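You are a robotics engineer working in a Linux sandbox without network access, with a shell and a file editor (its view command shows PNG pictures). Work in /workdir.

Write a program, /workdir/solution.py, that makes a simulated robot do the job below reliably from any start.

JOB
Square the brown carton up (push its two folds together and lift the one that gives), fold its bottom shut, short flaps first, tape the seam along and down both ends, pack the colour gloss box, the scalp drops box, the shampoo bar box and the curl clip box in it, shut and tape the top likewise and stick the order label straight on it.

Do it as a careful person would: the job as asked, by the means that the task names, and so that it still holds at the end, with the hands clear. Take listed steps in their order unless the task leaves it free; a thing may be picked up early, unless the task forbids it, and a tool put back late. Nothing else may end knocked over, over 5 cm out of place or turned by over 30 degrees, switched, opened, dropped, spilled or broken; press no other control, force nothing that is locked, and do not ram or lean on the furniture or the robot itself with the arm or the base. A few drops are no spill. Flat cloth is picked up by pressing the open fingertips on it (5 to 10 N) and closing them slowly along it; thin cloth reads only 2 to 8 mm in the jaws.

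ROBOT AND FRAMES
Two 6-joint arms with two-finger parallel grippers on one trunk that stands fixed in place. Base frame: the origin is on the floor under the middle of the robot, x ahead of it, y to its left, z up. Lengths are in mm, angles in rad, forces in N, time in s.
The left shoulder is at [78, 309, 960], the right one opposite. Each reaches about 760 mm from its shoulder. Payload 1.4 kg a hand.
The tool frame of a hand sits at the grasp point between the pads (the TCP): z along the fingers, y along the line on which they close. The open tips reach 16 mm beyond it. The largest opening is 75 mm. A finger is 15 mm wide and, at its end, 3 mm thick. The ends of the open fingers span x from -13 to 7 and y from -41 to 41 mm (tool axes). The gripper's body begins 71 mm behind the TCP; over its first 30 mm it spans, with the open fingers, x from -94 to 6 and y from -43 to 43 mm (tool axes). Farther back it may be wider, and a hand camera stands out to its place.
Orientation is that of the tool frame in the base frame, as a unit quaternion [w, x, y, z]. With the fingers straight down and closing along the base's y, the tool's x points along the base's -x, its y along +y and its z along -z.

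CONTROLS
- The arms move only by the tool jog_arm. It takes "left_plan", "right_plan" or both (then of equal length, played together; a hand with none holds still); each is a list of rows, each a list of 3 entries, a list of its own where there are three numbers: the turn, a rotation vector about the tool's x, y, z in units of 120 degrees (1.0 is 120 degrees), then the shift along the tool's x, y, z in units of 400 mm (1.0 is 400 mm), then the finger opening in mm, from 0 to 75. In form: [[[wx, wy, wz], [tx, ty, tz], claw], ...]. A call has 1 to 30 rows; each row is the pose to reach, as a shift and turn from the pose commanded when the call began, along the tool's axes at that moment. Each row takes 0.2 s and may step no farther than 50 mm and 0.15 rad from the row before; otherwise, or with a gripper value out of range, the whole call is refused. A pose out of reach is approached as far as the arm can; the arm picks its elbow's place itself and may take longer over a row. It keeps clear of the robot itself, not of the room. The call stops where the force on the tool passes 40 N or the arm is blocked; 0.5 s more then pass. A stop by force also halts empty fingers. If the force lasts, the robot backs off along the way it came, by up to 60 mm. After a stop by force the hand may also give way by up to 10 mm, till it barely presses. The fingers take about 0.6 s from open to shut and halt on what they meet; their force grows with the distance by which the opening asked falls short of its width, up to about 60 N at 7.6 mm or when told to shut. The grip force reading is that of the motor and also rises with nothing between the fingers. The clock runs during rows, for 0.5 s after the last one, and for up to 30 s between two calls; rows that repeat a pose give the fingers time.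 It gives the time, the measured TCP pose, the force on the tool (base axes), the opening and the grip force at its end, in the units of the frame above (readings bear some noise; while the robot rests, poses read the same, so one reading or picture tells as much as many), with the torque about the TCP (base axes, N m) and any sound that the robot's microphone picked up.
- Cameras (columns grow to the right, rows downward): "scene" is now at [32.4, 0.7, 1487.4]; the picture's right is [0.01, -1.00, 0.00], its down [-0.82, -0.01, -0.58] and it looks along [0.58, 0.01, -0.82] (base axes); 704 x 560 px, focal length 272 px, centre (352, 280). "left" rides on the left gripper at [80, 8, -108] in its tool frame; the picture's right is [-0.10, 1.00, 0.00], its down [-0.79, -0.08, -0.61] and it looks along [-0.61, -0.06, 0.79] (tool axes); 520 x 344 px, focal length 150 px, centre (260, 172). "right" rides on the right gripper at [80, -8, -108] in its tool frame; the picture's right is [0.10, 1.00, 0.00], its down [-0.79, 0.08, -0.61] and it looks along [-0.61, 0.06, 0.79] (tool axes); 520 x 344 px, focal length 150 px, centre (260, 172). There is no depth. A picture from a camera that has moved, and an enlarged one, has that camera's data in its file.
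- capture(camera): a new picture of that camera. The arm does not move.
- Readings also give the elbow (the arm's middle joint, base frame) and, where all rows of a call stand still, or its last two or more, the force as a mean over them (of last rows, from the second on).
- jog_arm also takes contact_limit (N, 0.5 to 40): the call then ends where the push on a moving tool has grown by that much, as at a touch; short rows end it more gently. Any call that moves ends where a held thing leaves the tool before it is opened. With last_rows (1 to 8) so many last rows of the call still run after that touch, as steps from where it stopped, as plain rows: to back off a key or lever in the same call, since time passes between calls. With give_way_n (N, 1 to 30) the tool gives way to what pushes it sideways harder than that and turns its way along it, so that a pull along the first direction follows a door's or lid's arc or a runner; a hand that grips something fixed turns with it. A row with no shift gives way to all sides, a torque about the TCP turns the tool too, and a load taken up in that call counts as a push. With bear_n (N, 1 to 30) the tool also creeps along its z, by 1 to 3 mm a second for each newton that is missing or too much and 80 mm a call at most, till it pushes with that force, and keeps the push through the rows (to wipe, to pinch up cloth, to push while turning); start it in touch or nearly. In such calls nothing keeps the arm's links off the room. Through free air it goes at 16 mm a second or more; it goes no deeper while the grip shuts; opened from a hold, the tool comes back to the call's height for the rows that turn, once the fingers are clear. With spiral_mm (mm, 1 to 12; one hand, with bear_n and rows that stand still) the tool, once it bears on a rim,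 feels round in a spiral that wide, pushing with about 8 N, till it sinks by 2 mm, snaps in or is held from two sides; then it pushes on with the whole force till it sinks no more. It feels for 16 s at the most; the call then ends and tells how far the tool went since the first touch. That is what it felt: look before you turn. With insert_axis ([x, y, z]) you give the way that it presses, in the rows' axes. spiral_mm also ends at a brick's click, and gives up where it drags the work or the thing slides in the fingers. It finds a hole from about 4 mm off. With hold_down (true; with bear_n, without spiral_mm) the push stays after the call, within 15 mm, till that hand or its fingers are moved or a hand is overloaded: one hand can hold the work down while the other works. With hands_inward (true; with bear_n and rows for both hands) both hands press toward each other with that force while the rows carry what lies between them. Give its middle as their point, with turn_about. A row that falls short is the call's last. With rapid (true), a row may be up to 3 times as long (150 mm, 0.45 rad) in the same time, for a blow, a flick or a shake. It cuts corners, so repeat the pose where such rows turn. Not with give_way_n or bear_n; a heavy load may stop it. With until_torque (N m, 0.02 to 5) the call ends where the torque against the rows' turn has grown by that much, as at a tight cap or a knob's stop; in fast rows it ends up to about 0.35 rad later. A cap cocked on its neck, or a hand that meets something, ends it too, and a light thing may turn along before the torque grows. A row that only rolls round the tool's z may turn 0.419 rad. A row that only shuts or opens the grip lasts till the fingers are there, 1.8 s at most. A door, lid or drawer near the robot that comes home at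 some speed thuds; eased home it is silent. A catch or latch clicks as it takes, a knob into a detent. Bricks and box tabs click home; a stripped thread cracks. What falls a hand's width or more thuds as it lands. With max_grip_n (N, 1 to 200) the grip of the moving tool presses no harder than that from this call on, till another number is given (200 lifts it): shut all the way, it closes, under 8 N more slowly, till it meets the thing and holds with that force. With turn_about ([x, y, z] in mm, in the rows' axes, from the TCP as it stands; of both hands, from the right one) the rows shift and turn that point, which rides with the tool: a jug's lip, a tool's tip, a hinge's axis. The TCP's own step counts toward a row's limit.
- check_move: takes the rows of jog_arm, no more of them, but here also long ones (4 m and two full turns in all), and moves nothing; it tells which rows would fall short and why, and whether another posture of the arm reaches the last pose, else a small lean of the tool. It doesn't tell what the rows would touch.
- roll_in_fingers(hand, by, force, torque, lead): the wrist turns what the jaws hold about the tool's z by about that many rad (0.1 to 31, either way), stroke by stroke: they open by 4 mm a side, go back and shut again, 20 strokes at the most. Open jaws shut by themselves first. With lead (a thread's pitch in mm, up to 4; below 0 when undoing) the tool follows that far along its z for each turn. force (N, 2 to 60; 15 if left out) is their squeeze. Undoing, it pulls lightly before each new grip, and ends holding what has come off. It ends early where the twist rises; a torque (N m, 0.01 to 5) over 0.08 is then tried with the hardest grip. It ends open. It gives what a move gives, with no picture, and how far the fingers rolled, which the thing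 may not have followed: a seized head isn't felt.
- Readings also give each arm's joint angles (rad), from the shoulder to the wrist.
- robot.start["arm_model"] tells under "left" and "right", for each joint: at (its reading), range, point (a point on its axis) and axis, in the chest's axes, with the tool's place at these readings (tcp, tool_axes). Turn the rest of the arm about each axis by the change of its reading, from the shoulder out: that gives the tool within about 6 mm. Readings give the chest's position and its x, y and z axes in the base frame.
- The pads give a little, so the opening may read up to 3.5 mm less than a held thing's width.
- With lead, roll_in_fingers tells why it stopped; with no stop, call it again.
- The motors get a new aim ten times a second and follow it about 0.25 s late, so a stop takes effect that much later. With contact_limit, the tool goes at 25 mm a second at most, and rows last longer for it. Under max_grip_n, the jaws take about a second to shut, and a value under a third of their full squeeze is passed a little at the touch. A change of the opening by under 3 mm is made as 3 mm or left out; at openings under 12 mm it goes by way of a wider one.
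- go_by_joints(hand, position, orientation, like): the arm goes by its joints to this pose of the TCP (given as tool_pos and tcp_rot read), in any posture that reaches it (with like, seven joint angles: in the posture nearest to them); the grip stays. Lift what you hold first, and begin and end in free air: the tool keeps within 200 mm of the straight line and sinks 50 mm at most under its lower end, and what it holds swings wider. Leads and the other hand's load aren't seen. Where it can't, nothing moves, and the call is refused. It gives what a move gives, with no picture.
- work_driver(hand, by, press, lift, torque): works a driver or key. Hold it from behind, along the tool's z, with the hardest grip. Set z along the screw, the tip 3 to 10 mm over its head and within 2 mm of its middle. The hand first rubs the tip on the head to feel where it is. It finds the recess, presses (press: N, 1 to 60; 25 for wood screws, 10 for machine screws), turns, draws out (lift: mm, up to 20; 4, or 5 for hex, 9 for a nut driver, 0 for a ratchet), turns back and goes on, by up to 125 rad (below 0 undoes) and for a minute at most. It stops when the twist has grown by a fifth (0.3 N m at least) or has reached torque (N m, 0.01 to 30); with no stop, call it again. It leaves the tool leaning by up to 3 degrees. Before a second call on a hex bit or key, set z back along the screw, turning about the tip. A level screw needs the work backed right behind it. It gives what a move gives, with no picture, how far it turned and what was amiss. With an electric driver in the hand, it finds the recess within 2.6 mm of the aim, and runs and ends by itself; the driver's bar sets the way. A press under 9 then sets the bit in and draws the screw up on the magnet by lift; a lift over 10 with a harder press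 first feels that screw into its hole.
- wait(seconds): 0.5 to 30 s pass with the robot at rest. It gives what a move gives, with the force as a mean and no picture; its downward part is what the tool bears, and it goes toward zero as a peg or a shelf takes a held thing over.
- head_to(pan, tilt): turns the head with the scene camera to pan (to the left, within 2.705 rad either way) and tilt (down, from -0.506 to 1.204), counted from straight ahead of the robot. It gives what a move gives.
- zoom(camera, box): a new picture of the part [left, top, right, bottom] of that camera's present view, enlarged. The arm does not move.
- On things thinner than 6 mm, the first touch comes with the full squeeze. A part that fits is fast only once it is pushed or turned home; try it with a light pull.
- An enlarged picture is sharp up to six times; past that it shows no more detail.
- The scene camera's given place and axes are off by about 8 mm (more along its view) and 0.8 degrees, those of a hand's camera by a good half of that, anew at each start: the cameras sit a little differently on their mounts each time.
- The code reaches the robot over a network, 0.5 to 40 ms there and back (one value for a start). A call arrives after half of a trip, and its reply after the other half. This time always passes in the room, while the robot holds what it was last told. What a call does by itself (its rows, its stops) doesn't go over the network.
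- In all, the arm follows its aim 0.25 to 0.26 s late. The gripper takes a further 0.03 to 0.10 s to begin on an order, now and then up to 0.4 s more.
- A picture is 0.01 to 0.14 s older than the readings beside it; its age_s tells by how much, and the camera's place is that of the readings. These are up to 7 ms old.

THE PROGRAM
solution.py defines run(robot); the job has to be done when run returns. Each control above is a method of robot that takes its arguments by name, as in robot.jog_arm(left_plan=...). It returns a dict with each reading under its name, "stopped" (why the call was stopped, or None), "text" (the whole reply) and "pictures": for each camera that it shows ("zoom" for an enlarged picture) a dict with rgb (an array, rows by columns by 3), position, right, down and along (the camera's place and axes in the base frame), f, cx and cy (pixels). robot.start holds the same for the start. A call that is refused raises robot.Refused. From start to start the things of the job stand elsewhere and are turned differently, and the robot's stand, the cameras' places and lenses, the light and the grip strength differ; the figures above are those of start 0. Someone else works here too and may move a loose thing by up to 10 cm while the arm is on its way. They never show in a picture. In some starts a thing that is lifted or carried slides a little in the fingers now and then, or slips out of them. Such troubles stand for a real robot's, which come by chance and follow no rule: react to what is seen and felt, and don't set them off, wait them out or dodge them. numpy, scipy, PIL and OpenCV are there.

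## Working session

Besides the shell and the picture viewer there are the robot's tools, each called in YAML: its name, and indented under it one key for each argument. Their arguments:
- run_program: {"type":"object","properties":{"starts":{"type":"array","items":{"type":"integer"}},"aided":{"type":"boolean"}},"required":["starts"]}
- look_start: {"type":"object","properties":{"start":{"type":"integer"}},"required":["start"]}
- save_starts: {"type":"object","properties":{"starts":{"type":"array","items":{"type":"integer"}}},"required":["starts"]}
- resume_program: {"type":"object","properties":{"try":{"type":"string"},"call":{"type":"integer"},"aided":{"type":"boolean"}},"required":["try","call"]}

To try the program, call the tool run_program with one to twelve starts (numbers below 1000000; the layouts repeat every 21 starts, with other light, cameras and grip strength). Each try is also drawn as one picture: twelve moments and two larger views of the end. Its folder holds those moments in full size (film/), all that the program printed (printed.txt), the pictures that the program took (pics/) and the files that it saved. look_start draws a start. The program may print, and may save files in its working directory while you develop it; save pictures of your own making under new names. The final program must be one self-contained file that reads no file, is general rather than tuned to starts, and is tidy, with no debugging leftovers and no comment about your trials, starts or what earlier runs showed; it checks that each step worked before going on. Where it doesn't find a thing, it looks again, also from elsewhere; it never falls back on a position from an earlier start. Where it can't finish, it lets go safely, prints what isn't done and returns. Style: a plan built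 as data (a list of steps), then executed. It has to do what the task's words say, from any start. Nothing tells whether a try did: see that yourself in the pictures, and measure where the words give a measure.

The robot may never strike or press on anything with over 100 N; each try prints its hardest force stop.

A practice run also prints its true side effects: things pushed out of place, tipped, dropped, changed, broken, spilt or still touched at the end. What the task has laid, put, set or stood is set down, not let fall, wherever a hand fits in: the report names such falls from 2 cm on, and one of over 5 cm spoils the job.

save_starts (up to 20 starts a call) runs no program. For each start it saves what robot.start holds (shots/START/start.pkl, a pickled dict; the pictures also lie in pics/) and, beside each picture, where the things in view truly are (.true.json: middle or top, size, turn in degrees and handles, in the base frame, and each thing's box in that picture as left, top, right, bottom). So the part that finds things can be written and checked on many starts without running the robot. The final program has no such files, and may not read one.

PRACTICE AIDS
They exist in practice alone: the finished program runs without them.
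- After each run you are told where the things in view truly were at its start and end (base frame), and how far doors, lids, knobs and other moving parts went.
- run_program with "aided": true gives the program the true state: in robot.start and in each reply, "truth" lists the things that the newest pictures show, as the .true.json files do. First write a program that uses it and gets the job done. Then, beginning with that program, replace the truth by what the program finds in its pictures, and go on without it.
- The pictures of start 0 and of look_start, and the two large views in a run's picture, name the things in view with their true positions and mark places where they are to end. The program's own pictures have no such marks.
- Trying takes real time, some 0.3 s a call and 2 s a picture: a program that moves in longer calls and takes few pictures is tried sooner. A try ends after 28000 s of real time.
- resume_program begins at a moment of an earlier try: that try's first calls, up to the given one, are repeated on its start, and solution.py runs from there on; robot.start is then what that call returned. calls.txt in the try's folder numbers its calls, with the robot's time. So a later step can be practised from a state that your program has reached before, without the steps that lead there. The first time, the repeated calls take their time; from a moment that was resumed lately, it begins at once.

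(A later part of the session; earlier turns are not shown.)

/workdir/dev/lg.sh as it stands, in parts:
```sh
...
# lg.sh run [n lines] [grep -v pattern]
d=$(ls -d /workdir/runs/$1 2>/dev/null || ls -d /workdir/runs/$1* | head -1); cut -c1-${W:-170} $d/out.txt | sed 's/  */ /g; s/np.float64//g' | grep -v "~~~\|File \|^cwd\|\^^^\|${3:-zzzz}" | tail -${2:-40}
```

```bash
cd /workdir && cat src/72_flaps.py src/74_tape.py src/78_label.py
```

```text
# ---------------------------------------------------------------- folding flaps

FACING = dict(zip(WALLS, WALLS[2:] + WALLS[:2]))
SPRINGS_BACK_TO = 0.6


@dataclass
class Touch:
    """Fingertips on the outer face of a flap at some angle, so far from its crease and from its middle; a radius under 0 is on the wall.

    They push so hard; a push under 0 is a gap of so many mm. A firm touch presses the flap on the goods and is not to move it.
    """
    key: tuple
    angle: float
    push: float
    radius: float
    aside: float = 0.0
    firm: bool = False

    def on(self, carton, R, **changes):
        touch = replace(self, **changes)
        face, off = (carton.on_flap(*self.key, touch.angle, self.radius, gap) for gap in (0, 1))
        return touching(face + self.aside * carton.wall(self.key[0]).axes[:, 0], face - off, R, touch.push)


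def bending(carton, key, angles, aside=0.0):
    """The touches that bend a flap on from where it rests through these angles, or till it lies on the goods."""
    rest, limit = carton.flaps[key], free_swing(carton, key)
    return [Touch(key, max(angle, rest), 4 * np.clip((angle - rest) / 14, 0, 1), 52, aside) if angle <= limit else Touch(key, limit, 10, 52, firm=True)
            for angle in angles]


def propping(touches):
    """The touches on the facing wall that take up the level push of these."""
    return [Touch((FACING[touch.key[0]], touch.key[1]), 0, max(touch.push * cos(touch.angle), 0.5), -14) for touch in touches]


def holding(carton, short, long, angles, nearer, force):
    """Both hands' touches where one first presses a short flap down on the goods, out of the way of the long flap that the other then bends.

    That one pushes so much nearer to it than the middle, or the carton would turn about the pressing finger.
    """
    pressed, turned_down = carton.wall(short[0]).axes, carton.wall(long[0]).axes
    touches = bending(carton, long, angles, -nearer * np.sign(pressed[:, 1] @ turned_down[:, 0]))
    swing, aside = free_swing(carton, short), 30 * np.sign(turned_down[:, 1] @ pressed[:, 0])
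    presses = [Touch(short, angle, push, 45, aside, True)
               for angle, push in zip(np.linspace(SPRINGS_BACK_TO * swing - 6, swing + 6, 6), (0, 1, 3, 4, 8, force))]
    return [replace(touches[0], push=-7)] * len(presses) + touches, presses + presses[-1:] * len(touches)


def stages(first, last):
    return [*np.arange(first, last, 9), last, last]


def free_swing(carton, key):
    """How far a flap can be bent before it meets the goods, up to as far as it needs."""
    goods = [carton.shell.bears(box) for box in carton.goods.values()]
    return next((angle - 2 for angle in range(92, 149, 2) if goods and clearance([carton.folded(key[:1], key[1], angle).flap(*key)], goods) < 0), 148)


def bent(carton, touches, k, share=1.0):
    """The carton with the flaps as both hands' touches have them at this stage."""
    angles = {course[k].key: course[k].angle for course in touches.values() if course[k].radius > 0}
    return replace(carton, flaps={**carton.flaps, **{key: max(share * angle, carton.flaps[key]) for key, angle in angles.items()}})


def plan_folding(job, touches):
    """The tool axes with which the hands go through these touches; and the ease."""
    carton, last = job.carton, len(touches["left"]) - 1
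    marks = [(0, -22)] + [(k, 0) for k in (last // 3, 2 * last // 3, last - 2)]
    among = [job.solids("carton") + bent(carton, touches, k).solids() for k, _ in marks]
    return job.aim(lambda h, axes: [(touches[h][k].on(carton, axes, push=push), solids) for (k, push), solids in zip(marks, among)],
                   dict.fromkeys(SIDE, downward(60)))


def work_through(job, touches, R):
    """Lead the hands from stage to stage, and give the last one reached.

    What a crease takes is not known, and a finger that went on without its flap would slide down it: so at each stage they push harder till it follows.
    """
    body, effort = job.body, 1.0
    for k in range(1, len(touches["left"])):
        stage = {h: course[k] for h, course in touches.items()}
        working = [h for h, touch in stage.items() if touch.push > 0 and not touch.firm]
        for _ in range(10):
            ways = {h: touch.on(job.carton, R[h], push=touch.push * (effort if h in working else 1)) for h, touch in stage.items()}
            try:
                body.move(**ways, step=5, hold=1)
            except Crowded:
                effort *= 0.8
                break
            lag = sum((ways[h].p - body.arms[h].p) @ ways[h].force for h in working) / max([norm(ways[h].force) for h in working], default=1)
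            log(f'  trace {k} f={effort:.1f} lag={lag:.0f}', *[f"{h[0]} a={stage[h].angle:.0f} e={(body.arms[h].p - ways[h].p).round()}" for h in SIDE])
            effort = float(np.clip(effort + lag / 25, 0.5, 3.5))
            if lag < 6:
                break
        else:
            break
    return k


def fold(job, pairs):
    """Go through the easiest of these pairs of touches, each with its cost, whose pushes balance; and hold on till the creases have set."""
    body = job.body
    choices = [(cost, dict(zip(SIDE, order))) for cost, pair in pairs for order in (pair, pair[::-1])]
    choices = [(cost, touches) for cost, touches in choices if np.subtract(*(touches[h][0].on(job.carton, DOWN).p[1] for h in SIDE)) > -90]
    touches = feasible(best_of(choices, lambda touches: [plan_folding(job, touches)[1]]), "fold the flaps")
    R = plan_folding(job, touches)[0]
    log('fold', {h: (course[-1].key, course[-1].aside) for h, course in touches.items()})

    def at(k, push, share=1.0):
        return {h: course[k].on(job.carton, R[h], angle=share * course[k].angle, push=push) for h, course in touches.items()}

    job.travel(exact=1, **at(0, -22))
    planned = job.carton
    if norm(glimpse(job, shear=1).centre - planned.centre) > 15 or abs(wrap(job.carton.yaw - planned.yaw)) > 6:
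        raise Failed("the carton has moved")
    body.move(**at(0, -7), exact=2, tag='near')
    last = work_through(job, touches, R)
    body.wait(5)
    job.carton = bent(job.carton, touches, last, SPRINGS_BACK_TO)
    for push, share in ((0, 0.83), (0, 0.66), (0, 0.5), (-16, 0.45)):
        body.move(**at(last, push, share), step=10)


def flap_angles(job, names, end, *guesses):
    """Measure these flaps, which may also stand at any of these angles; the head cannot tell a short flap's angle finely."""
    job.park()
    carton = job.carton
    shapes = [replace(carton, flaps={**carton.flaps, **{(name, end): angle for name, angle in zip(names, angles) if angle is not None}})
              for angles in product((None, *guesses), repeat=len(names))]
    carton = measure(job, *shapes[1:], flaps=[(name, end) for name in LONG], shear=2)
    return [carton.flaps[name, end] for name in names]


def fold_short(job, end):
    """A flap springs back by two fifths, so the short ones are bent well past shut: else the long ones would catch on their corners."""
    if end == BOTTOM:
        stand_up(job)
    else:
        bring(job, job.work_spot, nearest_yaw(measure(job), WORK_YAW), 30)
    fold(job, [(0, [bending(job.carton, (name, end), stages(0, 148)) for name in SHORT])])
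    if min(flap_angles(job, SHORT, end, 0)) < 45:
        raise Failed("the short flaps do not stay down")


def fold_long(job, end):
    """One after the other, while the other hand props the facing wall, or holds down a short flap till a long one keeps it down."""
    risen = [name for name in SHORT if free_swing(job.carton, (name, end)) < 135]
    for force in (15, 20, 25, 25, 25):
        courses = {(name, end): stages(angle, 90) for name, angle in zip(LONG, flap_angles(job, LONG, end, 10)) if angle < 42}
        if not courses:
            return
        if end == TOP:
            bring(job, job.work_spot, nearest_yaw(job.carton, WORK_YAW), 36)
        if risen and len(courses) == 2:
            fold(job, [((50 - nearer) / 80, holding(job.carton, (risen[0], end), *course, nearer, force)) for course in courses.items() for nearer in (50, 35, 20)])
        else:
            fold(job, [(0, (touches, propping(touches))) for touches in (bending(job.carton, *course) for course in courses.items())])
        job.carton = job.carton.folded(risen, end, 86)
    raise Failed("the long flaps do not fold")


def on_seam(carton, along, above=0.0, aside=0.0):
    """A point on the upper end of the standing carton, so far from its middle toward the robot's left and away from it."""
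    d = seam_way(carton)
    return carton.centre + along * d + aside * np.cross(d, EZ) + ((HEIGHT + BOARD) / 2 + above) * EZ


def hold_shut(job, end, beside, force=14):
    """Press the long flaps down with the left hand's fingers astride the seam, and keep them so, clear of the right hand at this waypoint."""
    body, carton = job.body, job.carton
    shut = carton.folded(WALLS, end, 90)
    among = job.solids("carton") + shut.solids()

    def at(R, above, grip, share=0.0):
        return tip_at(on_seam(carton, 76, above), R, grip, -share * force * EZ)

    R = feasible(job.aim(lambda h, axes: [(at(axes, above, 44), among) if h == "left" else (beside, TRUNK) for above in (0, 30, 60)],
                         {"left": astride(np.cross(seam_way(carton), EZ)), "right": [beside.R]}), "hold the flaps")["left"]
    job.travel(exact=1, left=at(R, 64, 70))
    body.move(left=[at(R, 36, 70), at(R, 22, 58, 0.5), at(R, 10, 46, 0.8), at(R, 1, 40, 1)], step=6, hold=2, tag='shut')
    job.carton = shut
    flaps = glimpse(job, *(shut.folded([name], end, 50) for name in LONG), shear=1).flaps
    if body.left.tip[2] - on_seam(carton, 76)[2] > 12 or min(flaps[name, end] for name in LONG) < 90:
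        raise Failed("the long flaps do not shut")


# ---------------------------------------------------------------- taping

HALF = LENGTH / 2 + BOARD
WORKING_HOLD = on_handle(20, -1)


def gun_eases(job, gun):
    yield from hold_eases(job, GUN, gun, "right", WORKING_HOLD, 1)


def turn_gun_handy(job):
    """Lay the gun so that the right hand can take it the way that it works with it."""
    home, others = job.things[GUN], job.solids(GUN, "table", "carton")
    work = np.array([(*job.work_spot, TABLE + 30, 0)])
    goals = []
    for dx, dy, yaw in grid((-210, 31, 30), (-120, 91, 30), (20, 71, 10)):
        gun = KINDS[GUN].at(home.centre[0] + dx, home.centre[1] + dy, yaw)
        parts = [gun.bears(part) for part in KINDS[GUN].bulk]
        if job.on_table(parts) > 0 and gaps(work, parts).min() > 215 and clearance(parts, others) > 25 and (ease := least(gun_eases(job, gun))) > 0.3:
            goals.append((norm((dx, dy)) / 600 + abs(yaw - home.yaw) / 300 + 1 - ease, gun))
    carry(job, GUN, *feasible(best_carry(job, GUN, home, goals, ["right"]), "turn the tape gun"))


def take_gun(job):
    gun = find(job, GUN)
    job.gun_home = job.gun_home or gun
    if least(gun_eases(job, gun)) < 0.3:
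        turn_gun_handy(job)
        find(job, GUN)
    take(job, GUN, "right", WORKING_HOLD)


def return_gun(job):
    for _ in range(3):
        gun = find(job, GUN)
        if norm(gun.centre - job.gun_home.centre) < 15 and abs(wrap(gun.yaw - job.gun_home.yaw)) < 8:
            return
        carry(job, GUN, *feasible(best_carry(job, GUN, gun, [(0, job.gun_home)], ["right"]), "put the tape gun back"))
    raise Failed("the tape gun does not get back to its place")


def rolling(job, along, above, pitch, ahead=0.0, down=0.0):
    """The gun with its roller so far along the seam and above it, its handle so steeply ahead, and pushing so hard ahead and down."""
    d = seam_way(job.carton)
    u, w = -cos(pitch) * d - sin(pitch) * EZ, cos(pitch) * EZ - sin(pitch) * d
    axes, roller, force = np.column_stack([u, w, np.cross(u, w)]), on_seam(job.carton, along, above), ahead * d - down * EZ
    way = job.held.at(Solid(roller - axes @ ROLLER, axes, ZERO), force)
    return replace(way, torque=np.cross(roller - way.p, force) / 1000)


def roll_on(job, points, **pace):
    job.body.move(right=[rolling(job, *point) for point in points], hold=1, **pace, tag='roll')
    check_held(job)
    if (job.body.right.goal.p - job.body.right.p) @ seam_way(job.carton) > 24:
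        raise Failed("the tape gun is caught")


def roll_up(job):
    """Up the right end, and lightly over its edge, where the roller would else catch on the flaps' ends or leap ahead."""
    roll_on(job, [(-HALF - 12, -58, 125, 6)] * 2, step=4)
    roll_on(job, [(-HALF - 12, -6, 125, 6, -1)], step=3)
    roll_on(job, [(-HALF - 12, 24, 115), (-HALF + 10, 22, 100)], step=5, turn=4, exact=2)
    roll_on(job, [(-HALF + 10, 12, 100, 0, 6)] * 2, step=3)


def shows_tape(picture, points, across):
    """Whether at each of these points the picture is much less blue than the bare board to the sides of it."""
    def blueness(*offsets):
        patches = [np.array(points) + offset * across for offset in offsets]
        return np.median(sample(picture.tones, picture.pixels(np.array(patches))) @ vec(0, 0, -1), axis=0)

    log('   tape', (blueness(-60, -50, 50, 60) - blueness(-12, -8, 8, 12)).round(2).tolist())
    return (blueness(-60, -50, 50, 60) - blueness(-12, -8, 8, 12) > 0.15).all()


def check_tape(job, end):
    """See that tape lies on the right half of the seam, and well down the right end."""
    job.carton = job.carton.folded(WALLS, end, 90)
    job.park()
    carton = measure(job, job.carton.folded(LONG, end, 52), shear=1)
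    d = seam_way(carton)
    across = np.cross(d, EZ)
    if not shows_tape(job.eyes.look("scene", carton.centre, 400), [on_seam(carton, along) for along in range(-105, 16, 10)], across):
        raise Failed("the tape does not lie along the seam")
    picture = view(job, "right", on_seam(carton, -HALF, -30), d - 0.4 * EZ, 230, 220)
    if not shows_tape(picture, [on_seam(carton, -HALF, -below) for below in (14, 22, 30, 38, 46)], across):
        raise Failed("the tape does not reach down the end")


def stroke(job, end):
    """Tape one end wall from below, over its edge and on along the seam, while the left hand holds the carton and its flaps."""
    body, carton = job.body, measure(job, *(job.carton.folded(LONG, end, angle) for angle in (52, 90)), shear=1)
    if min(carton.flaps[name, end] for name in LONG) < 90:
        fold_long(job, end)
    wall = max((name for name in SHORT if (name, end) not in job.taped), key=lambda name: carton.wall(name).axes[:, 1] @ heading(WORK_YAW))
    bring(job, job.work_spot, WORK_YAW + 180 * (wall == "left"), 30)
    take_gun(job)
    hold_shut(job, end, rolling(job, -32, 12, 80))
    job.travel(right=rolling(job, -HALF - 45, -58, 125))
    reseat(job)
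    body.move(right=rolling(job, -HALF - 22, -58, 125), step=10, exact=2, tag='near')
    roll_up(job)
    roll_on(job, [(-60, 12, 85, 1.5, 6), (-32, 12, 80, 1.5, 6)], step=6, turn=3)
    body.move(left=[body.left.goal.moved(ZERO, ZERO), body.left.goal.moved(45 * unit(EZ - body.left.goal.R[:, 2]), ZERO)], step=15)
    job.park("left")
    roll_on(job, [(40, 12, 70, 1.5, 6)], step=8)
    body.move(right=[rolling(job, 40, 12, 70), rolling(job, 40, 55, 70)], step=8)
    job.stroked = wall
    put_back(job)


def tape(job, end):
    if not job.stroked:
        stroke(job, end)
    wall, job.stroked = job.stroked, None
    check_tape(job, end)
    job.taped.add((wall, end))




# ---------------------------------------------------------------- labelling

PINCH = vec(-42, 23, 0)
PITCHES = (0, 10, 20, 30)


def label_holds():
    """The ways to take the label by its faces, at a corner that stands off the feeder."""
    axes = [(side, frame(heading(-side * slant), y=up * EZ)) for side, slant, up in product((1, -1), (0, 15, 30, 45, 60), (1, -1))]
    return [Hold(PINCH * (1, side, 1) - R @ vec(-3, 0, TIP), R, 0, 28) for side, R in axes]


def pitched(label, pitch):
    """The label as it would point if it did not bend, with the held end pitched down so much."""
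    axes = label.axes @ rot(EY, pitch)
    return Solid(label.at(PINCH[0], 0, 0) - PINCH[0] * axes[:, 0], axes, label.size)


def label_places(carton, hold):
    """The label along the seam on either long flap, with the held corner at the carton's edge."""
    ways = unit(level(carton.along)) * [[1], [-1]]
    return [Solid(on_seam(carton, 0, 0.5) + 36 * np.sign(hold.p[1]) * np.cross(EZ, x), frame(EZ, x=x), vec(*KINDS[LABEL].size)) for x in ways]


def laying(hold, place, pitch):
    """The waypoints that bring the label down to this place, backward, so that its drooping end trails."""
    way = hold.on(pitched(place, pitch), 0)
    return [way.moved(ahead * place.axes[:, 0] + above * EZ) for ahead, above in ((15 + pitch, 65 + pitch), (5 + pitch / 2, 30 + pitch / 2), (0, 6))]


def best_laying(job, hand, hold, carton):
    """The label's place on this carton and its pitch with which this hold lays it most easily; and the ease."""
    solids = job.solids("carton", LABEL) + carton.solids()
    return best_of([(pitch / 150, (place, pitch)) for place in label_places(carton, hold) for pitch in PITCHES],
                   lambda option: job.body.eases(hand, [(way.moved(2 * EZ), solids) for way in laying(hold, *option)], True))


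def plan_labelling(job):
    """The hand, its hold and pitch at the feeder, and where the carton is to stand; and the ease."""
    label, start, around = job.things[LABEL], job.carton, job.solids("carton", LABEL)
    stands = [(0, start)] + [(0.05 + abs(twist) / 400, start.placed(*job.work_spot, start.yaw + twist)) for twist in (20, 40, 60)]

    def checks(option):
        hand, hold, pitch, there = option
        pick = hold.on(pitched(label, pitch))
        yield from job.body.eases(hand, [(way, around + there.solids()) for way in (pick, pick.moved(-45 * unit(level(pick.R[:, 2]))))], True)
        yield best_laying(job, hand, hold, there)[1]

    return best_of([(cost + pitch / 150, (hand, hold, pitch, there)) for hand, hold, pitch, (cost, there) in product(SIDE, label_holds(), PITCHES, stands)], checks)


def take_label(job):
    body, label = job.body, find(job, LABEL)
    hand, hold, pitch, there = feasible(plan_labelling(job), "take the label")
    log('LABEL', hand, np.sign(hold.p[1]), 'slant', round(azimuth(hold.R[:,2])), 'cam', round(azimuth(hold.R[:,0])), 'pitch', pitch)
    bring(job, there.centre[:2], there.yaw, 30)
    pick = hold.on(pitched(label, pitch))
    job.travel(exact=1, **{hand: pick.moved(-45 * unit(level(pick.R[:, 2])))})
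    body.move(**{hand: pick}, step=10, exact=2, tag='round')
    body.move(**{hand: Way(grip=0.0)}, hold=6, tag='shut')
    body.move(**{hand: [Way(pick.p + label.axes @ shift) for shift in (vec(-20, 0, 30), vec(-50, 0, 110))]}, step=6, tag='peel')
    job.held = Held(LABEL, hand, hold, label, Solid(pick.p, pick.R, ZERO).local(pitched(label, pitch)))
    body.arms[hand].load = load_of(LABEL, job.held.seat)
    del job.things[LABEL]


def check_feeder(job):
    label = job.held.origin
    if KINDS[LABEL].confirm(place_of(label), [job.eyes.look("scene", label.centre, 300)], job.screens(LABEL)) is not None:
        job.body.arms[job.held.hand].load, job.held, job.things[LABEL] = Load(), None, label
        raise Failed("the label is still on the feeder")


def label_on_carton(job, near, sure):
    """The label as the head sees it on the carton near this place; None if it is not there."""
    kind = replace(KINDS[LABEL], foot=near.centre[2], sure=sure)
    found = kind.confirm(place_of(near), [job.eyes.look("scene", near.centre, 300)], [])
    log('   label', near.centre, round(near.yaw, 1), found, truth_of(job, LABEL), truth_of(job, 'brown carton'))
    return None if found is None else kind.at(*found)


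def plan_pressing(job, hand, points):
    """The tool axes with which a hand presses on these points, clear of the other hand; and the ease."""
    other, solids = job.body.arms[OTHER[hand]], job.solids()

    def stations(h, R):
        return [(touching(point, -EZ, R), solids) if h == hand else (other.goal, TRUNK) for point in points[:4:3] + points[-4::3]]

    R, ease = job.aim(stations, {hand: downward(48), other.hand: [other.goal.R]})
    return R.get(hand), ease


def press_on(job, hand, points):
    """Press on one point after the other, and stay on the last."""
    R = feasible(plan_pressing(job, hand, points), "press the label down")
    job.travel(**{hand: touching(points[0], -EZ, R, -35)})
    job.body.move(**{hand: touching(points[0], -EZ, R, -8)}, exact=2, tag='near')
    job.body.move(**{hand: [touching(point, -EZ, R, push) for point in points for push in (-8, 0, 9, 9, 9, 0, -8)][:-2]}, hold=2, tag='pressed')


def lay_label(job):
    """Lay the label on the carton, set it straight by sight, and let go while the other hand tacks it down."""
    measure(job)
    if not job.held:
        take_label(job)
    body, hand, hold = job.body, job.held.hand, job.held.hold
    arm, (goal, pitch) = body.arms[hand], feasible(best_laying(job, hand, hold, job.carton), "lay the label")
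    log('   lay pitch', pitch)
    job.travel(exact=1, **{hand: laying(hold, goal, pitch)[0]})
    check_feeder(job)
    body.move(**{hand: laying(hold, goal, pitch)[1:]}, step=5, exact=2, tag='laid')
    aim, arm.load = goal, Load()
    for _ in range(3):
        seen = label_on_carton(job, goal.moved(2 * EZ), 0.6)
        if seen is None or abs(goal.local(seen).centre[1]) < 4 and abs(goal.local(seen).yaw) < 2:
            break
        aim = aim.moved(-goal.local(seen).centre[1] * goal.axes[:, 1], -goal.local(seen).yaw)
        body.move(**{hand: laying(hold, aim, pitch)[-1]}, step=3, turn=2, exact=2)
    press_on(job, OTHER[hand], [goal.at(36, 0, 0)])
    body.move(**{hand: Way(arm.goal.p + 4 * EZ, grip=12.0)}, hold=3)
    body.move(**{hand: arm.goal.moved(45 * (EZ / 4 - arm.goal.R[:, 2]))}, step=5, tag='out')
    job.held, job.things[LABEL] = None, goal
    body.move(**{OTHER[hand]: body.arms[OTHER[hand]].goal.moved(35 * EZ, ZERO)}, step=12)


def press_label(job):
    """Press the label down all over, from the tacked end on."""
    job.park()
    carton, label = measure(job), label_on_carton(job, job.things[LABEL], 0.7)
    if label is None:
        raise Failed("the label is not on the carton")
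    points = [label.at(along, (-1)**k * aside, 0) for k, along in enumerate(range(48, -49, -16)) for aside in (-27, -9, 9, 27)]
    hand = max(SIDE, key=lambda hand: plan_pressing(job, hand, points)[1])
    press_on(job, hand, points)
    job.body.move(**{hand: job.body.arms[hand].goal.moved(35 * EZ, ZERO)}, step=12)
    job.park()
    carton, label = measure(job), label_on_carton(job, label, 0.7)
    if label is None or abs(wrap(label.yaw - carton.yaw, 180)) > 6:
        raise Failed("the label is not straight on the carton")
```

```bash
cd /workdir && cat > dev/sum.sh <<'EOF'
#!/bin/bash
# sum.sh RUN : one compact block per start
for d in /workdir/runs/$1_start*; do
  echo "--- $(basename $d): $(grep '^==' $d/out.txt | tail -1)"
  grep -n "MISHAP\|STOP\|TEXT\|!! reach\|no route\|Error\|^==" $d/out.txt | sed 's/  */ /g' | awk -F'[: ]' '{ if ($2=="==") {last=$3} else {print "   [after " last "] " substr($0,1,150)} }' | head -${2:-12}
done
EOF
chmod +x dev/sum.sh; sleep 240; cat /tmp/all.log
```

```text
1 8 carries 5 warn == gunback done #743 t=1561.6 cpu=0.3
0 9 carries 4 warn == gunback done #781 t=1606.8 cpu=0.3
3 8 carries 6 warn == gunback done #732 t=1519.9 cpu=0.3
2 8 carries 9 warn == gunback done #733 t=1533.0 cpu=0.3
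```

```bash
cd /workdir && grep -h '!!\|no route\|MISHAP' /tmp/fake/2/out.txt /tmp/fake/0/out.txt | cut -c1-150
```

```text
  !! reach  left -0.02
  !! reach  left -0.02
  !! reach  left -0.0
  no route left [(0, 14), (38, 174)] 1 10 [1.23, 0.55, 1.77, -0.13, 2.11, -0.1] [-1.13, 0.21, 1.52, 1.41, 1.57, -0.09]
  !! reach  right -0.01
  !! reach  right -0.01
  no route left [(38, 174), (35, 20)] 10 1 [-1.13, 0.21, 1.52, 1.41, 1.57, -0.09] [1.28, 0.78, 1.43, 0.19, 1.99, -1.5]
  no route left [(38, 174), (35, 20)] 10 1 [-1.13, 0.21, 1.52, 1.41, 1.57, -0.09] [1.28, 0.78, 1.43, 0.19, 1.99, -1.5]
  no route left [(1, 28), (38, 174)] 1 10 [1.19, 0.8, 1.39, 0.18, 1.93, -1.57] [-1.13, 0.21, 1.52, 1.41, 1.57, -0.09]
  !! reach  left 0.01
  !! reach  right 0.01
  !! reach  right 0.01
  !! reach  left 0.01
```

run_program:
  starts: [21,22,23,24,25,26,27,28,29,30,31,32]
  aided: true

```text
start 21: the program ran to its end; ended at 593 s after 345 calls; force stops 0; side effects: none; picture: runs/089_start21/film.png
truly, at the start (base frame, mm): brown carton middle [491.0, -202.0, 742.0], turned -85.0 degrees; colour gloss box middle [469.0, 212.0, 758.0], turned -174.0 degrees; brown carton inside top [450.0, -205.0, 818.0], turned -85.0 degrees; scalp drops box middle [612.0, 56.0, 758.0], turned 120.0 degrees; shampoo bar box middle [480.0, 15.0, 755.0], turned 3.0 degrees; curl clip box middle [655.0, -87.0, 752.0], turned 7.0 degrees; order label middle [744.0, 87.0, 815.0], turned -78.0 degrees; brown carton left bottom flap middle [406.0, -174.0, 748.0], turned to 0.0 degrees (shut 90.0, open 0.0); brown carton front bottom flap middle [405.0, -209.0, 742.0], turned to 0.0 degrees (shut 90.0, open 0.0); brown carton back bottom flap middle [418.0, -359.0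, 751.0], turned to 0.0 degrees (shut 90.0, open 0.0); brown carton left wall middle [488.0, -167.0, 748.0], turned to 2.0 degrees (shut 90.0, open 0.0); brown carton back wall middle [504.0, -351.0, 751.0], turned to 178.0 degrees (shut 90.0, open 0.0); brown carton left top flap middle [571.0, -160.0, 748.0], turned to 0.0 degrees (shut 90.0, open 0.0); brown carton front top flap middle [577.0, -195.0, 742.0], turned to 0.0 degrees (shut 90.0, open 0.0); brown carton back top flap middle [590.0, -344.0, 751.0], turned to 0.0 degrees (shut 90.0, open 0.0)
truly, at the end (base frame, mm): brown carton middle [491.0, -202.0, 742.0], turned -85.0 degrees; colour gloss box middle [469.0, 212.0, 758.0], turned -174.0 degrees; brown carton inside top [450.0, -205.0, 818.0], turned -85.0 degrees; scalp drops box middle [630.0, 203.0, 758.0], turned 79.0 degrees; shampoo bar box middle [562.0, 303.0, 755.0], turned 91.0 degrees; curl clip box middle [450.0, 63.0, 752.0], turned 10.0 degrees; order label middle [744.0, 87.0, 815.0], turned -78.0 degrees; brown carton right bottom flap middle [425.0, -393.0, 744.0], turned to -0.0 degrees (shut 90.0, open 0.0); brown carton back bottom flap middle [418.0, -359.0, 751.0], turned to 0.0 degrees (shut 90.0, open 0.0)
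truly, parts that move: brown carton left bottom flap turns from 90 (shut) to 0 (open) degrees: 0 at the start, 0 to 0 on the way, 0 at the end; brown carton front bottom flap turns from 90 (shut) to 0 (open) degrees: 0 at the start, 0 to 0 on the way, 0 at the end; brown carton back bottom flap turns from 90 (shut) to 0 (open) degrees: 0 at the start, 0 to 0 on the way, 0 at the end; brown carton left wall turns from 90 (shut) to 0 (open) degrees: 2 at the start, 2 to 2 on the way, 2 at the end; brown carton back wall turns from 90 (shut) to 0 (open) degrees: 178 at the start, 178 to 178 on the way, 178 at the end; brown carton left top flap turns from 90 (shut) to 0 (open) degrees: 0 at the start, 0 to 0 on the way, 0 at the end; brown carton front top flap turns from 90 (shut) to 0 (open) degrees: 0 at the start, 0 to 0 on the way, 0 at the end; brown carton back top flap turns from 90 (shut) to 0 (open) degrees: 0 at the start, 0 to 0 on the way, 0 at the end
room: no way to set the curl clip box aside
room: no way to set the curl clip box aside
room: no way to set the curl clip box aside
room: no way to set the curl clip box aside
failed in room

start 22: the program ran to its end; ended at 715 s after 394 calls; force stops 2, the hardest at 40 N; side effects: none; picture: runs/089_start22/film.png
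truly, at the start (base frame, mm): brown carton middle [368.0, -78.0, 742.0], turned -67.0 degrees; colour gloss box middle [536.0, 215.0, 758.0], turned 168.0 degrees; brown carton inside top [329.0, -95.0, 818.0], turned -67.0 degrees; scalp drops box middle [351.0, 220.0, 758.0], turned -94.0 degrees; shampoo bar box middle [425.0, 141.0, 755.0], turned 177.0 degrees; curl clip box middle [337.0, 329.0, 752.0], turned 73.0 degrees; order label middle [635.0, 172.0, 815.0], turned -84.0 degrees; brown carton left bottom flap middle [278.0, -79.0, 748.0], turned to 0.0 degrees (shut 90.0, open 0.0); brown carton left wall middle [354.0, -46.0, 748.0], turned to 2.0 degrees (shut 90.0, open 0.0); brown carton front bottom flap middle [289.0, -113.0, 742.0], turned to 0.0 degrees (shut 90.0, open 0.0); brown carton left top flap middle [429.0, -13.0, 748.0], turned to 0.0 degrees (shut 90.0, open 0.0); brown carton front top flap middle [447.0, -44.0, 742.0], turned to 0.0 degrees (shut 90.0, open 0.0); brown carton back bottom flap middle [348.0, -250.0, 751.0], turned to 0.0 degrees (shut 90.0, open 0.0); brown carton back wall middle [428.0, -216.0, 751.0], turned to 178.0 degrees (shut 90.0, open 0.0); label feeder middle [660.0, 175.0, 777.0], turned -84.0 degrees; brown carton back top flap middle [507.0, -181.0, 751.0], turned to 0.0 degrees (shut 90.0, open 0.0)
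truly, at the end (base frame, mm): brown carton middle [441.0, -45.0, 742.0], turned -106.0 degrees; colour gloss box middle [536.0, 215.0, 758.0], turned 168.0 degrees; brown carton inside top [401.0, -34.0, 818.0], turned -106.0 degrees; scalp drops box middle [351.0, 220.0, 758.0], turned -94.0 degrees; shampoo bar box middle [396.0, 418.0, 755.0], turned -70.0 degrees; curl clip box middle [337.0, 329.0, 752.0], turned 73.0 degrees; order label middle [635.0, 172.0, 815.0], turned -84.0 degrees; red tape gun middle [484.0, -408.0, 769.0], turned 19.0 degrees
truly, parts that move: brown carton left bottom flap turns from 90 (shut) to 0 (open) degrees: 0 at the start, 0 to 0 on the way, -0 at the end; brown carton left wall turns from 90 (shut) to 0 (open) degrees: 2 at the start, 2 to 2 on the way, 2 at the end; brown carton front bottom flap turns from 90 (shut) to 0 (open) degrees: 0 at the start, -0.1 to 0 on the way, 0 at the end; brown carton left top flap turns from 90 (shut) to 0 (open) degrees: 0 at the start, 0 to 0 on the way, 0 at the end; brown carton front top flap turns from 90 (shut) to 0 (open) degrees: 0 at the start, 0 to 0 on the way, 0 at the end; brown carton back bottom flap turns from 90 (shut) to 0 (open) degrees: 0 at the start, 0 to 0 on the way, 0 at the end; brown carton back wall turns from 90 (shut) to 0 (open) degrees: 178 at the start, 178 to 178 on the way, 178 at the end; brown carton back top flap turns from 90 (shut) to 0 (open) degrees: 0 at the start, 0 to 0 on the way, -0 at the end
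survey: an arm was held up on its way
square: a hand has run into something or lost its hold
square: the fold does not lift
square: the fold does not lift
square: a hand has run into something or lost its hold
failed in square

start 23: the program ran to its end; ended at 2911 s after 1469 calls; force stops 0; side effects: none; picture: runs/089_start23/film.png
truly, at the start (base frame, mm): colour gloss box middle [455.0, 114.0, 758.0], turned 17.0 degrees; brown carton inside top [401.0, -77.0, 818.0], turned -108.0 degrees; scalp drops box middle [368.0, 259.0, 758.0], turned 26.0 degrees; shampoo bar box middle [314.0, 108.0, 755.0], turned -84.0 degrees; curl clip box middle [549.0, 255.0, 752.0], turned 34.0 degrees; order label middle [617.0, 116.0, 815.0], turned -85.0 degrees; brown carton front bottom flap middle [359.0, -64.0, 742.0], turned to 0.0 degrees (shut 90.0, open 0.0); brown carton left bottom flap middle [374.0, -32.0, 748.0], turned to 0.0 degrees (shut 90.0, open 0.0); brown carton back bottom flap middle [312.0, -206.0, 751.0], turned to 0.0 degrees (shut 90.0, open 0.0); brown carton left wall middle [452.0, -57.0, 748.0], turned to 2.0 degrees (shut 90.0, open 0.0); brown carton back wall middle [394.0, -233.0, 751.0], turned to 178.0 degrees (shut 90.0, open 0.0); brown carton left top flap middle [530.0, -83.0, 748.0], turned to 0.0 degrees (shut 90.0, open 0.0); brown carton front top flap middle [523.0, -117.0, 742.0], turned to 0.0 degrees (shut 90.0, open 0.0); brown carton back top flap middle [477.0, -260.0, 751.0], turned to 0.0 degrees (shut 90.0, open 0.0)
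truly, at the end (base frame, mm): brown carton middle [494.0, -127.0, 790.0], turned -75.0 degrees; scalp drops box middle [433.0, -99.0, 765.0], turned -165.0 degrees; shampoo bar box middle [369.0, -103.0, 798.0], turned 15.0 degrees; curl clip box middle [434.0, -83.0, 796.0], turned -166.0 degrees; order label middle [383.0, -150.0, 840.0], turned 14.0 degrees; red tape gun middle [455.0, -484.0, 769.0], turned -1.0 degrees; brown carton right wall middle [450.0, -257.0, 790.0], turned to 89.0 degrees (shut 90.0, open 0.0); brown carton right top flap middle [439.0, -220.0, 833.0], turned to 91.3 degrees (shut 90.0, open 0.0); brown carton back wall middle [347.0, -170.0, 790.0], turned to 91.0 degrees (shut 90.0, open 0.0); brown carton back top flap middle [383.0, -160.0, 838.0], turned to 90.3 degrees (shut 90.0, open 0.0); brown carton front top flap middle [457.0, -137.0, 838.0], turned to 90.2 degrees (shut 90.0, open 0.0); brown carton front bottom flap middle [457.0, -137.0, 742.0], turned to 90.0 degrees (shut 90.0, open 0.0); brown carton left top flap middle [402.0, -77.0, 834.0], turned to 89.9 degrees (shut 90.0, open 0.0); brown carton left bottom flap middle [402.0, -77.0, 745.0], turned to 89.7 degrees (shut 90.0, open 0.0)
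truly, parts that move: brown carton front bottom flap turns from 90 (shut) to 0 (open) degrees: 0 at the start, 0 to 90.5 on the way, 90 at the end; brown carton left bottom flap turns from 90 (shut) to 0 (open) degrees: 0 at the start, -0.2 to 153.9 on the way, 89.7 at the end; brown carton back bottom flap turns from 90 (shut) to 0 (open) degrees: 0 at the start, -8.6 to 90.4 on the way, 90 at the end; brown carton left wall turns from 90 (shut) to 0 (open) degrees: 2 at the start, 2 to 135 on the way, 89 at the end; brown carton back wall turns from 90 (shut) to 0 (open) degrees: 178 at the start, 45 to 178 on the way, 91 at the end; brown carton left top flap turns from 90 (shut) to 0 (open) degrees: 0 at the start, -0.6 to 105.8 on the way, 89.9 at the end; brown carton front top flap turns from 90 (shut) to 0 (open) degrees: 0 at the start, -0.6 to 90.4 on the way, 90.2 at the end; brown carton back top flap turns from 90 (shut) to 0 (open) degrees: 0 at the start, -1.4 to 90.3 on the way, 90.3 at the end
survey: an arm was held up on its way
square: the carton does not stay square

start 24: the program ran to its end; ended at 981 s after 534 calls; force stops 2, the hardest at 50 N; side effects: none; picture: runs/089_start24/film.png
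truly, at the start (base frame, mm): brown carton middle [495.0, -185.0, 742.0], turned -103.0 degrees; colour gloss box middle [488.0, 277.0, 758.0], turned 65.0 degrees; brown carton inside top [454.0, -175.0, 818.0], turned -103.0 degrees; scalp drops box middle [476.0, 134.0, 758.0], turned -114.0 degrees; shampoo bar box middle [467.0, 16.0, 755.0], turned -26.0 degrees; curl clip box middle [562.0, 51.0, 752.0], turned 84.0 degrees; order label middle [680.0, 132.0, 815.0], turned -98.0 degrees; brown carton front bottom flap middle [411.0, -165.0, 742.0], turned to 0.0 degrees (shut 90.0, open 0.0); brown carton left bottom flap middle [422.0, -132.0, 748.0], turned to 0.0 degrees (shut 90.0, open 0.0); brown carton back bottom flap middle [377.0, -311.0, 751.0], turned to 0.0 degrees (shut 90.0, open 0.0); brown carton left wall middle [503.0, -151.0, 748.0], turned to 2.0 degrees (shut 90.0, open 0.0); brown carton back wall middle [461.0, -331.0, 751.0], turned to 178.0 degrees (shut 90.0, open 0.0); brown carton left top flap middle [583.0, -169.0, 748.0], turned to 0.0 degrees (shut 90.0, open 0.0); brown carton front top flap middle [579.0, -205.0, 742.0], turned to 0.0 degrees (shut 90.0, open 0.0); brown carton back top flap middle [545.0, -351.0, 751.0], turned to 0.0 degrees (shut 90.0, open 0.0); label feeder middle [706.0, 128.0, 777.0], turned -98.0 degrees
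truly, at the end (base frame, mm): brown carton middle [358.0, -174.0, 864.0], turned -37.0 degrees; colour gloss box middle [488.0, 277.0, 758.0], turned 65.0 degrees; brown carton inside top [404.0, -113.0, 906.0], turned -37.0 degrees; scalp drops box middle [476.0, 134.0, 758.0], turned -114.0 degrees; shampoo bar box middle [565.0, 331.0, 755.0], turned 73.0 degrees; curl clip box middle [416.0, 230.0, 752.0], turned 78.0 degrees; order label middle [680.0, 132.0, 815.0], turned -98.0 degrees; brown carton front bottom flap middle [357.0, -175.0, 950.0], turned to -1.4 degrees (shut 90.0, open 0.0)
truly, parts that move: brown carton front bottom flap turns from 90 (shut) to 0 (open) degrees: 0 at the start, -10.6 to 1.1 on the way, -1.4 at the end; brown carton left bottom flap turns from 90 (shut) to 0 (open) degrees: 0 at the start, -0.6 to 15.2 on the way, 3.6 at the end; brown carton back bottom flap turns from 90 (shut) to 0 (open) degrees: 0 at the start, -15.4 to 1 on the way, -4.7 at the end; brown carton left wall turns from 90 (shut) to 0 (open) degrees: 2 at the start, 2 to 135 on the way, 43.7 at the end; brown carton back wall turns from 90 (shut) to 0 (open) degrees: 178 at the start, 45 to 178 on the way, 130.9 at the end; brown carton left top flap turns from 90 (shut) to 0 (open) degrees: 0 at the start, -0.1 to 0.6 on the way, 0.6 at the end; brown carton front top flap turns from 90 (shut) to 0 (open) degrees: 0 at the start, -0.8 to 0.3 on the way, -0.8 at the end; brown carton back top flap turns from 90 (shut) to 0 (open) degrees: 0 at the start, -0.6 to 0.5 on the way, -0.3 at the end
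survey: an arm was held up on its way
square: a hand has run into something or lost its hold
square: a hand has run into something or lost its hold
square: the fold does not lift
short: the short flaps do not stay down
short: the flap is not in the fingers
short: the flap is not in the fingers
short: the flap is not in the fingers
failed in short

start 25: the program ran to its end; ended at 3032 s after 1496 calls; force stops 0; side effects: none; picture: runs/089_start25/film.png
truly, at the start (base frame, mm): brown carton middle [405.0, -169.0, 742.0], turned -85.0 degrees; colour gloss box middle [386.0, 136.0, 758.0], turned -1.0 degrees; brown carton inside top [363.0, -173.0, 818.0], turned -85.0 degrees; scalp drops box middle [468.0, 182.0, 758.0], turned -17.0 degrees; shampoo bar box middle [321.0, 13.0, 755.0], turned 166.0 degrees; curl clip box middle [482.0, 10.0, 752.0], turned -38.0 degrees; order label middle [587.0, 136.0, 815.0], turned -80.0 degrees; brown carton left bottom flap middle [319.0, -141.0, 748.0], turned to 0.0 degrees (shut 90.0, open 0.0); brown carton front bottom flap middle [319.0, -177.0, 742.0], turned to 0.0 degrees (shut 90.0, open 0.0); brown carton left wall middle [402.0, -134.0, 748.0], turned to 2.0 degrees (shut 90.0, open 0.0); brown carton back bottom flap middle [332.0, -326.0, 751.0], turned to 0.0 degrees (shut 90.0, open 0.0); brown carton back wall middle [418.0, -318.0, 751.0], turned to 178.0 degrees (shut 90.0, open 0.0); brown carton left top flap middle [484.0, -127.0, 748.0], turned to 0.0 degrees (shut 90.0, open 0.0); brown carton front top flap middle [491.0, -161.0, 742.0], turned to 0.0 degrees (shut 90.0, open 0.0); brown carton back top flap middle [504.0, -311.0, 751.0], turned to 0.0 degrees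 (shut 90.0, open 0.0); carton leaflet middle [695.0, -249.0, 873.0], turned -95.0 degrees
truly, at the end (base frame, mm): brown carton middle [501.0, -137.0, 790.0], turned -78.0 degrees; colour gloss box middle [387.0, -119.0, 765.0], turned -169.0 degrees; scalp drops box middle [437.0, -103.0, 765.0], turned -169.0 degrees; shampoo bar box middle [381.0, -100.0, 798.0], turned 11.0 degrees; curl clip box middle [444.0, -91.0, 796.0], turned -169.0 degrees; order label middle [391.0, -149.0, 840.0], turned 11.0 degrees; red tape gun middle [493.0, -575.0, 769.0], turned 5.0 degrees; brown carton right wall middle [448.0, -262.0, 790.0], turned to 89.7 degrees (shut 90.0, open 0.0); brown carton right top flap middle [440.0, -225.0, 834.0], turned to 90.5 degrees (shut 90.0, open 0.0); carton leaflet middle [695.0, -249.0, 873.0], turned -95.0 degrees; brown carton back top flap middle [388.0, -160.0, 838.0], turned to 90.1 degrees (shut 90.0, open 0.0); brown carton back wall middle [350.0, -168.0, 790.0], turned to 90.3 degrees (shut 90.0, open 0.0)
truly, parts that move: brown carton left bottom flap turns from 90 (shut) to 0 (open) degrees: 0 at the start, 0 to 153.6 on the way, 89.7 at the end; brown carton front bottom flap turns from 90 (shut) to 0 (open) degrees: 0 at the start, -2.9 to 90.5 on the way, 90 at the end; brown carton left wall turns from 90 (shut) to 0 (open) degrees: 2 at the start, 2 to 135 on the way, 89.7 at the end; brown carton back bottom flap turns from 90 (shut) to 0 (open) degrees: 0 at the start, -10 to 90.3 on the way, 90 at the end; brown carton back wall turns from 90 (shut) to 0 (open) degrees: 178 at the start, 45 to 178 on the way, 90.3 at the end; brown carton left top flap turns from 90 (shut) to 0 (open) degrees: 0 at the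 start, -2.8 to 105.8 on the way, 89.8 at the end; brown carton front top flap turns from 90 (shut) to 0 (open) degrees: 0 at the start, -12.8 to 90.4 on the way, 90.1 at the end; brown carton back top flap turns from 90 (shut) to 0 (open) degrees: 0 at the start, -0.8 to 90.1 on the way, 90.1 at the end
square: the fold does not lift
gunback: a hand has run into something or lost its hold

start 26: the program ran to its end; ended at 2770 s after 1389 calls; force stops 0; side effects: none; picture: runs/089_start26/film.png
truly, at the start (base frame, mm): colour gloss box middle [418.0, 140.0, 758.0], turned 25.0 degrees; brown carton inside top [498.0, -195.0, 818.0], turned -90.0 degrees; scalp drops box middle [589.0, 105.0, 758.0], turned -161.0 degrees; shampoo bar box middle [448.0, 21.0, 755.0], turned 2.0 degrees; curl clip box middle [545.0, -49.0, 752.0], turned -74.0 degrees; order label middle [690.0, 30.0, 815.0], turned -90.0 degrees; brown carton front bottom flap middle [454.0, -195.0, 742.0], turned to 0.0 degrees (shut 90.0, open 0.0); brown carton left bottom flap middle [458.0, -160.0, 748.0], turned to 0.0 degrees (shut 90.0, open 0.0); brown carton back bottom flap middle [454.0, -345.0, 751.0], turned to 0.0 degrees (shut 90.0, open 0.0); brown carton left wall middle [540.0, -160.0, 748.0], turned to 2.0 degrees (shut 90.0, open 0.0); brown carton back wall middle [540.0, -345.0, 751.0], turned to 178.0 degrees (shut 90.0, open 0.0); brown carton left top flap middle [622.0, -160.0, 748.0], turned to 0.0 degrees (shut 90.0, open 0.0); brown carton front top flap middle [626.0, -195.0, 742.0], turned to 0.0 degrees (shut 90.0, open 0.0); brown carton back top flap middle [626.0, -345.0, 751.0], turned to 0.0 degrees (shut 90.0, open 0.0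); label feeder middle [716.0, 30.0, 777.0], turned -90.0 degrees
truly, at the end (base frame, mm): brown carton middle [517.0, -109.0, 790.0], turned -58.0 degrees; colour gloss box middle [404.0, -136.0, 765.0], turned -149.0 degrees; scalp drops box middle [449.0, -97.0, 765.0], turned 31.0 degrees; shampoo bar box middle [388.0, -120.0, 798.0], turned -151.0 degrees; curl clip box middle [447.0, -87.0, 796.0], turned 32.0 degrees; order label middle [477.0, -136.0, 840.0], turned -148.0 degrees; red tape gun middle [555.0, -586.0, 769.0], turned 9.0 degrees; brown carton right wall middle [514.0, -247.0, 790.0], turned to 87.9 degrees (shut 90.0, open 0.0); brown carton right top flap middle [492.0, -215.0, 833.0], turned to 92.3 degrees (shut 90.0, open 0.0); brown carton back wall middle [390.0, -196.0, 790.0], turned to 92.1 degrees (shut 90.0, open 0.0)
truly, parts that move: brown carton front bottom flap turns from 90 (shut) to 0 (open) degrees: 0 at the start, -1.3 to 90.4 on the way, 90 at the end; brown carton left bottom flap turns from 90 (shut) to 0 (open) degrees: 0 at the start, -0.2 to 153.6 on the way, 89.7 at the end; brown carton back bottom flap turns from 90 (shut) to 0 (open) degrees: 0 at the start, -9.6 to 90.4 on the way, 90 at the end; brown carton left wall turns from 90 (shut) to 0 (open) degrees: 2 at the start, 2 to 135 on the way, 87.9 at the end; brown carton back wall turns from 90 (shut) to 0 (open) degrees: 178 at the start, 45 to 178 on the way, 92.1 at the end; brown carton left top flap turns from 90 (shut) to 0 (open) degrees: 0 at the start, -3.3 to 105.8 on the way, 89.9 at the end; brown carton front top flap turns from 90 (shut) to 0 (open) degrees: 0 at the start, -1.4 to 90.6 on the way, 90.3 at the end; brown carton back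 top flap turns from 90 (shut) to 0 (open) degrees: 0 at the start, -2.5 to 90.3 on the way, 90.2 at the end
tape2: a hand has run into something or lost its hold
tlong: a hand has run into something or lost its hold

start 27: the program ran to its end; ended at 2926 s after 1432 calls; force stops 1, the hardest at 40 N; side effects: none; picture: runs/089_start27/film.png
truly, at the start (base frame, mm): brown carton middle [493.0, -239.0, 742.0], turned -95.0 degrees; colour gloss box middle [466.0, 107.0, 758.0], turned 167.0 degrees; brown carton inside top [451.0, -236.0, 818.0], turned -95.0 degrees; scalp drops box middle [386.0, 150.0, 758.0], turned -171.0 degrees; shampoo bar box middle [567.0, 94.0, 755.0], turned 136.0 degrees; curl clip box middle [550.0, -59.0, 752.0], turned -37.0 degrees; order label middle [712.0, 76.0, 815.0], turned -123.0 degrees; brown carton left bottom flap middle [414.0, -198.0, 748.0], turned to 0.0 degrees (shut 90.0, open 0.0); brown carton front bottom flap middle [407.0, -233.0, 742.0], turned to 0.0 degrees (shut 90.0, open 0.0); brown carton left wall middle [496.0, -204.0, 748.0], turned to 2.0 degrees (shut 90.0, open 0.0); brown carton back bottom flap middle [395.0, -382.0, 751.0], turned to 0.0 degrees (shut 90.0, open 0.0); brown carton left top flap middle [578.0, -211.0, 748.0], turned to 0.0 degrees (shut 90.0, open 0.0); brown carton back wall middle [481.0, -389.0, 751.0], turned to 178.0 degrees (shut 90.0, open 0.0); brown carton back top flap middle [567.0, -396.0, 751.0], turned to 0.0 degrees (shut 90.0, open 0.0)
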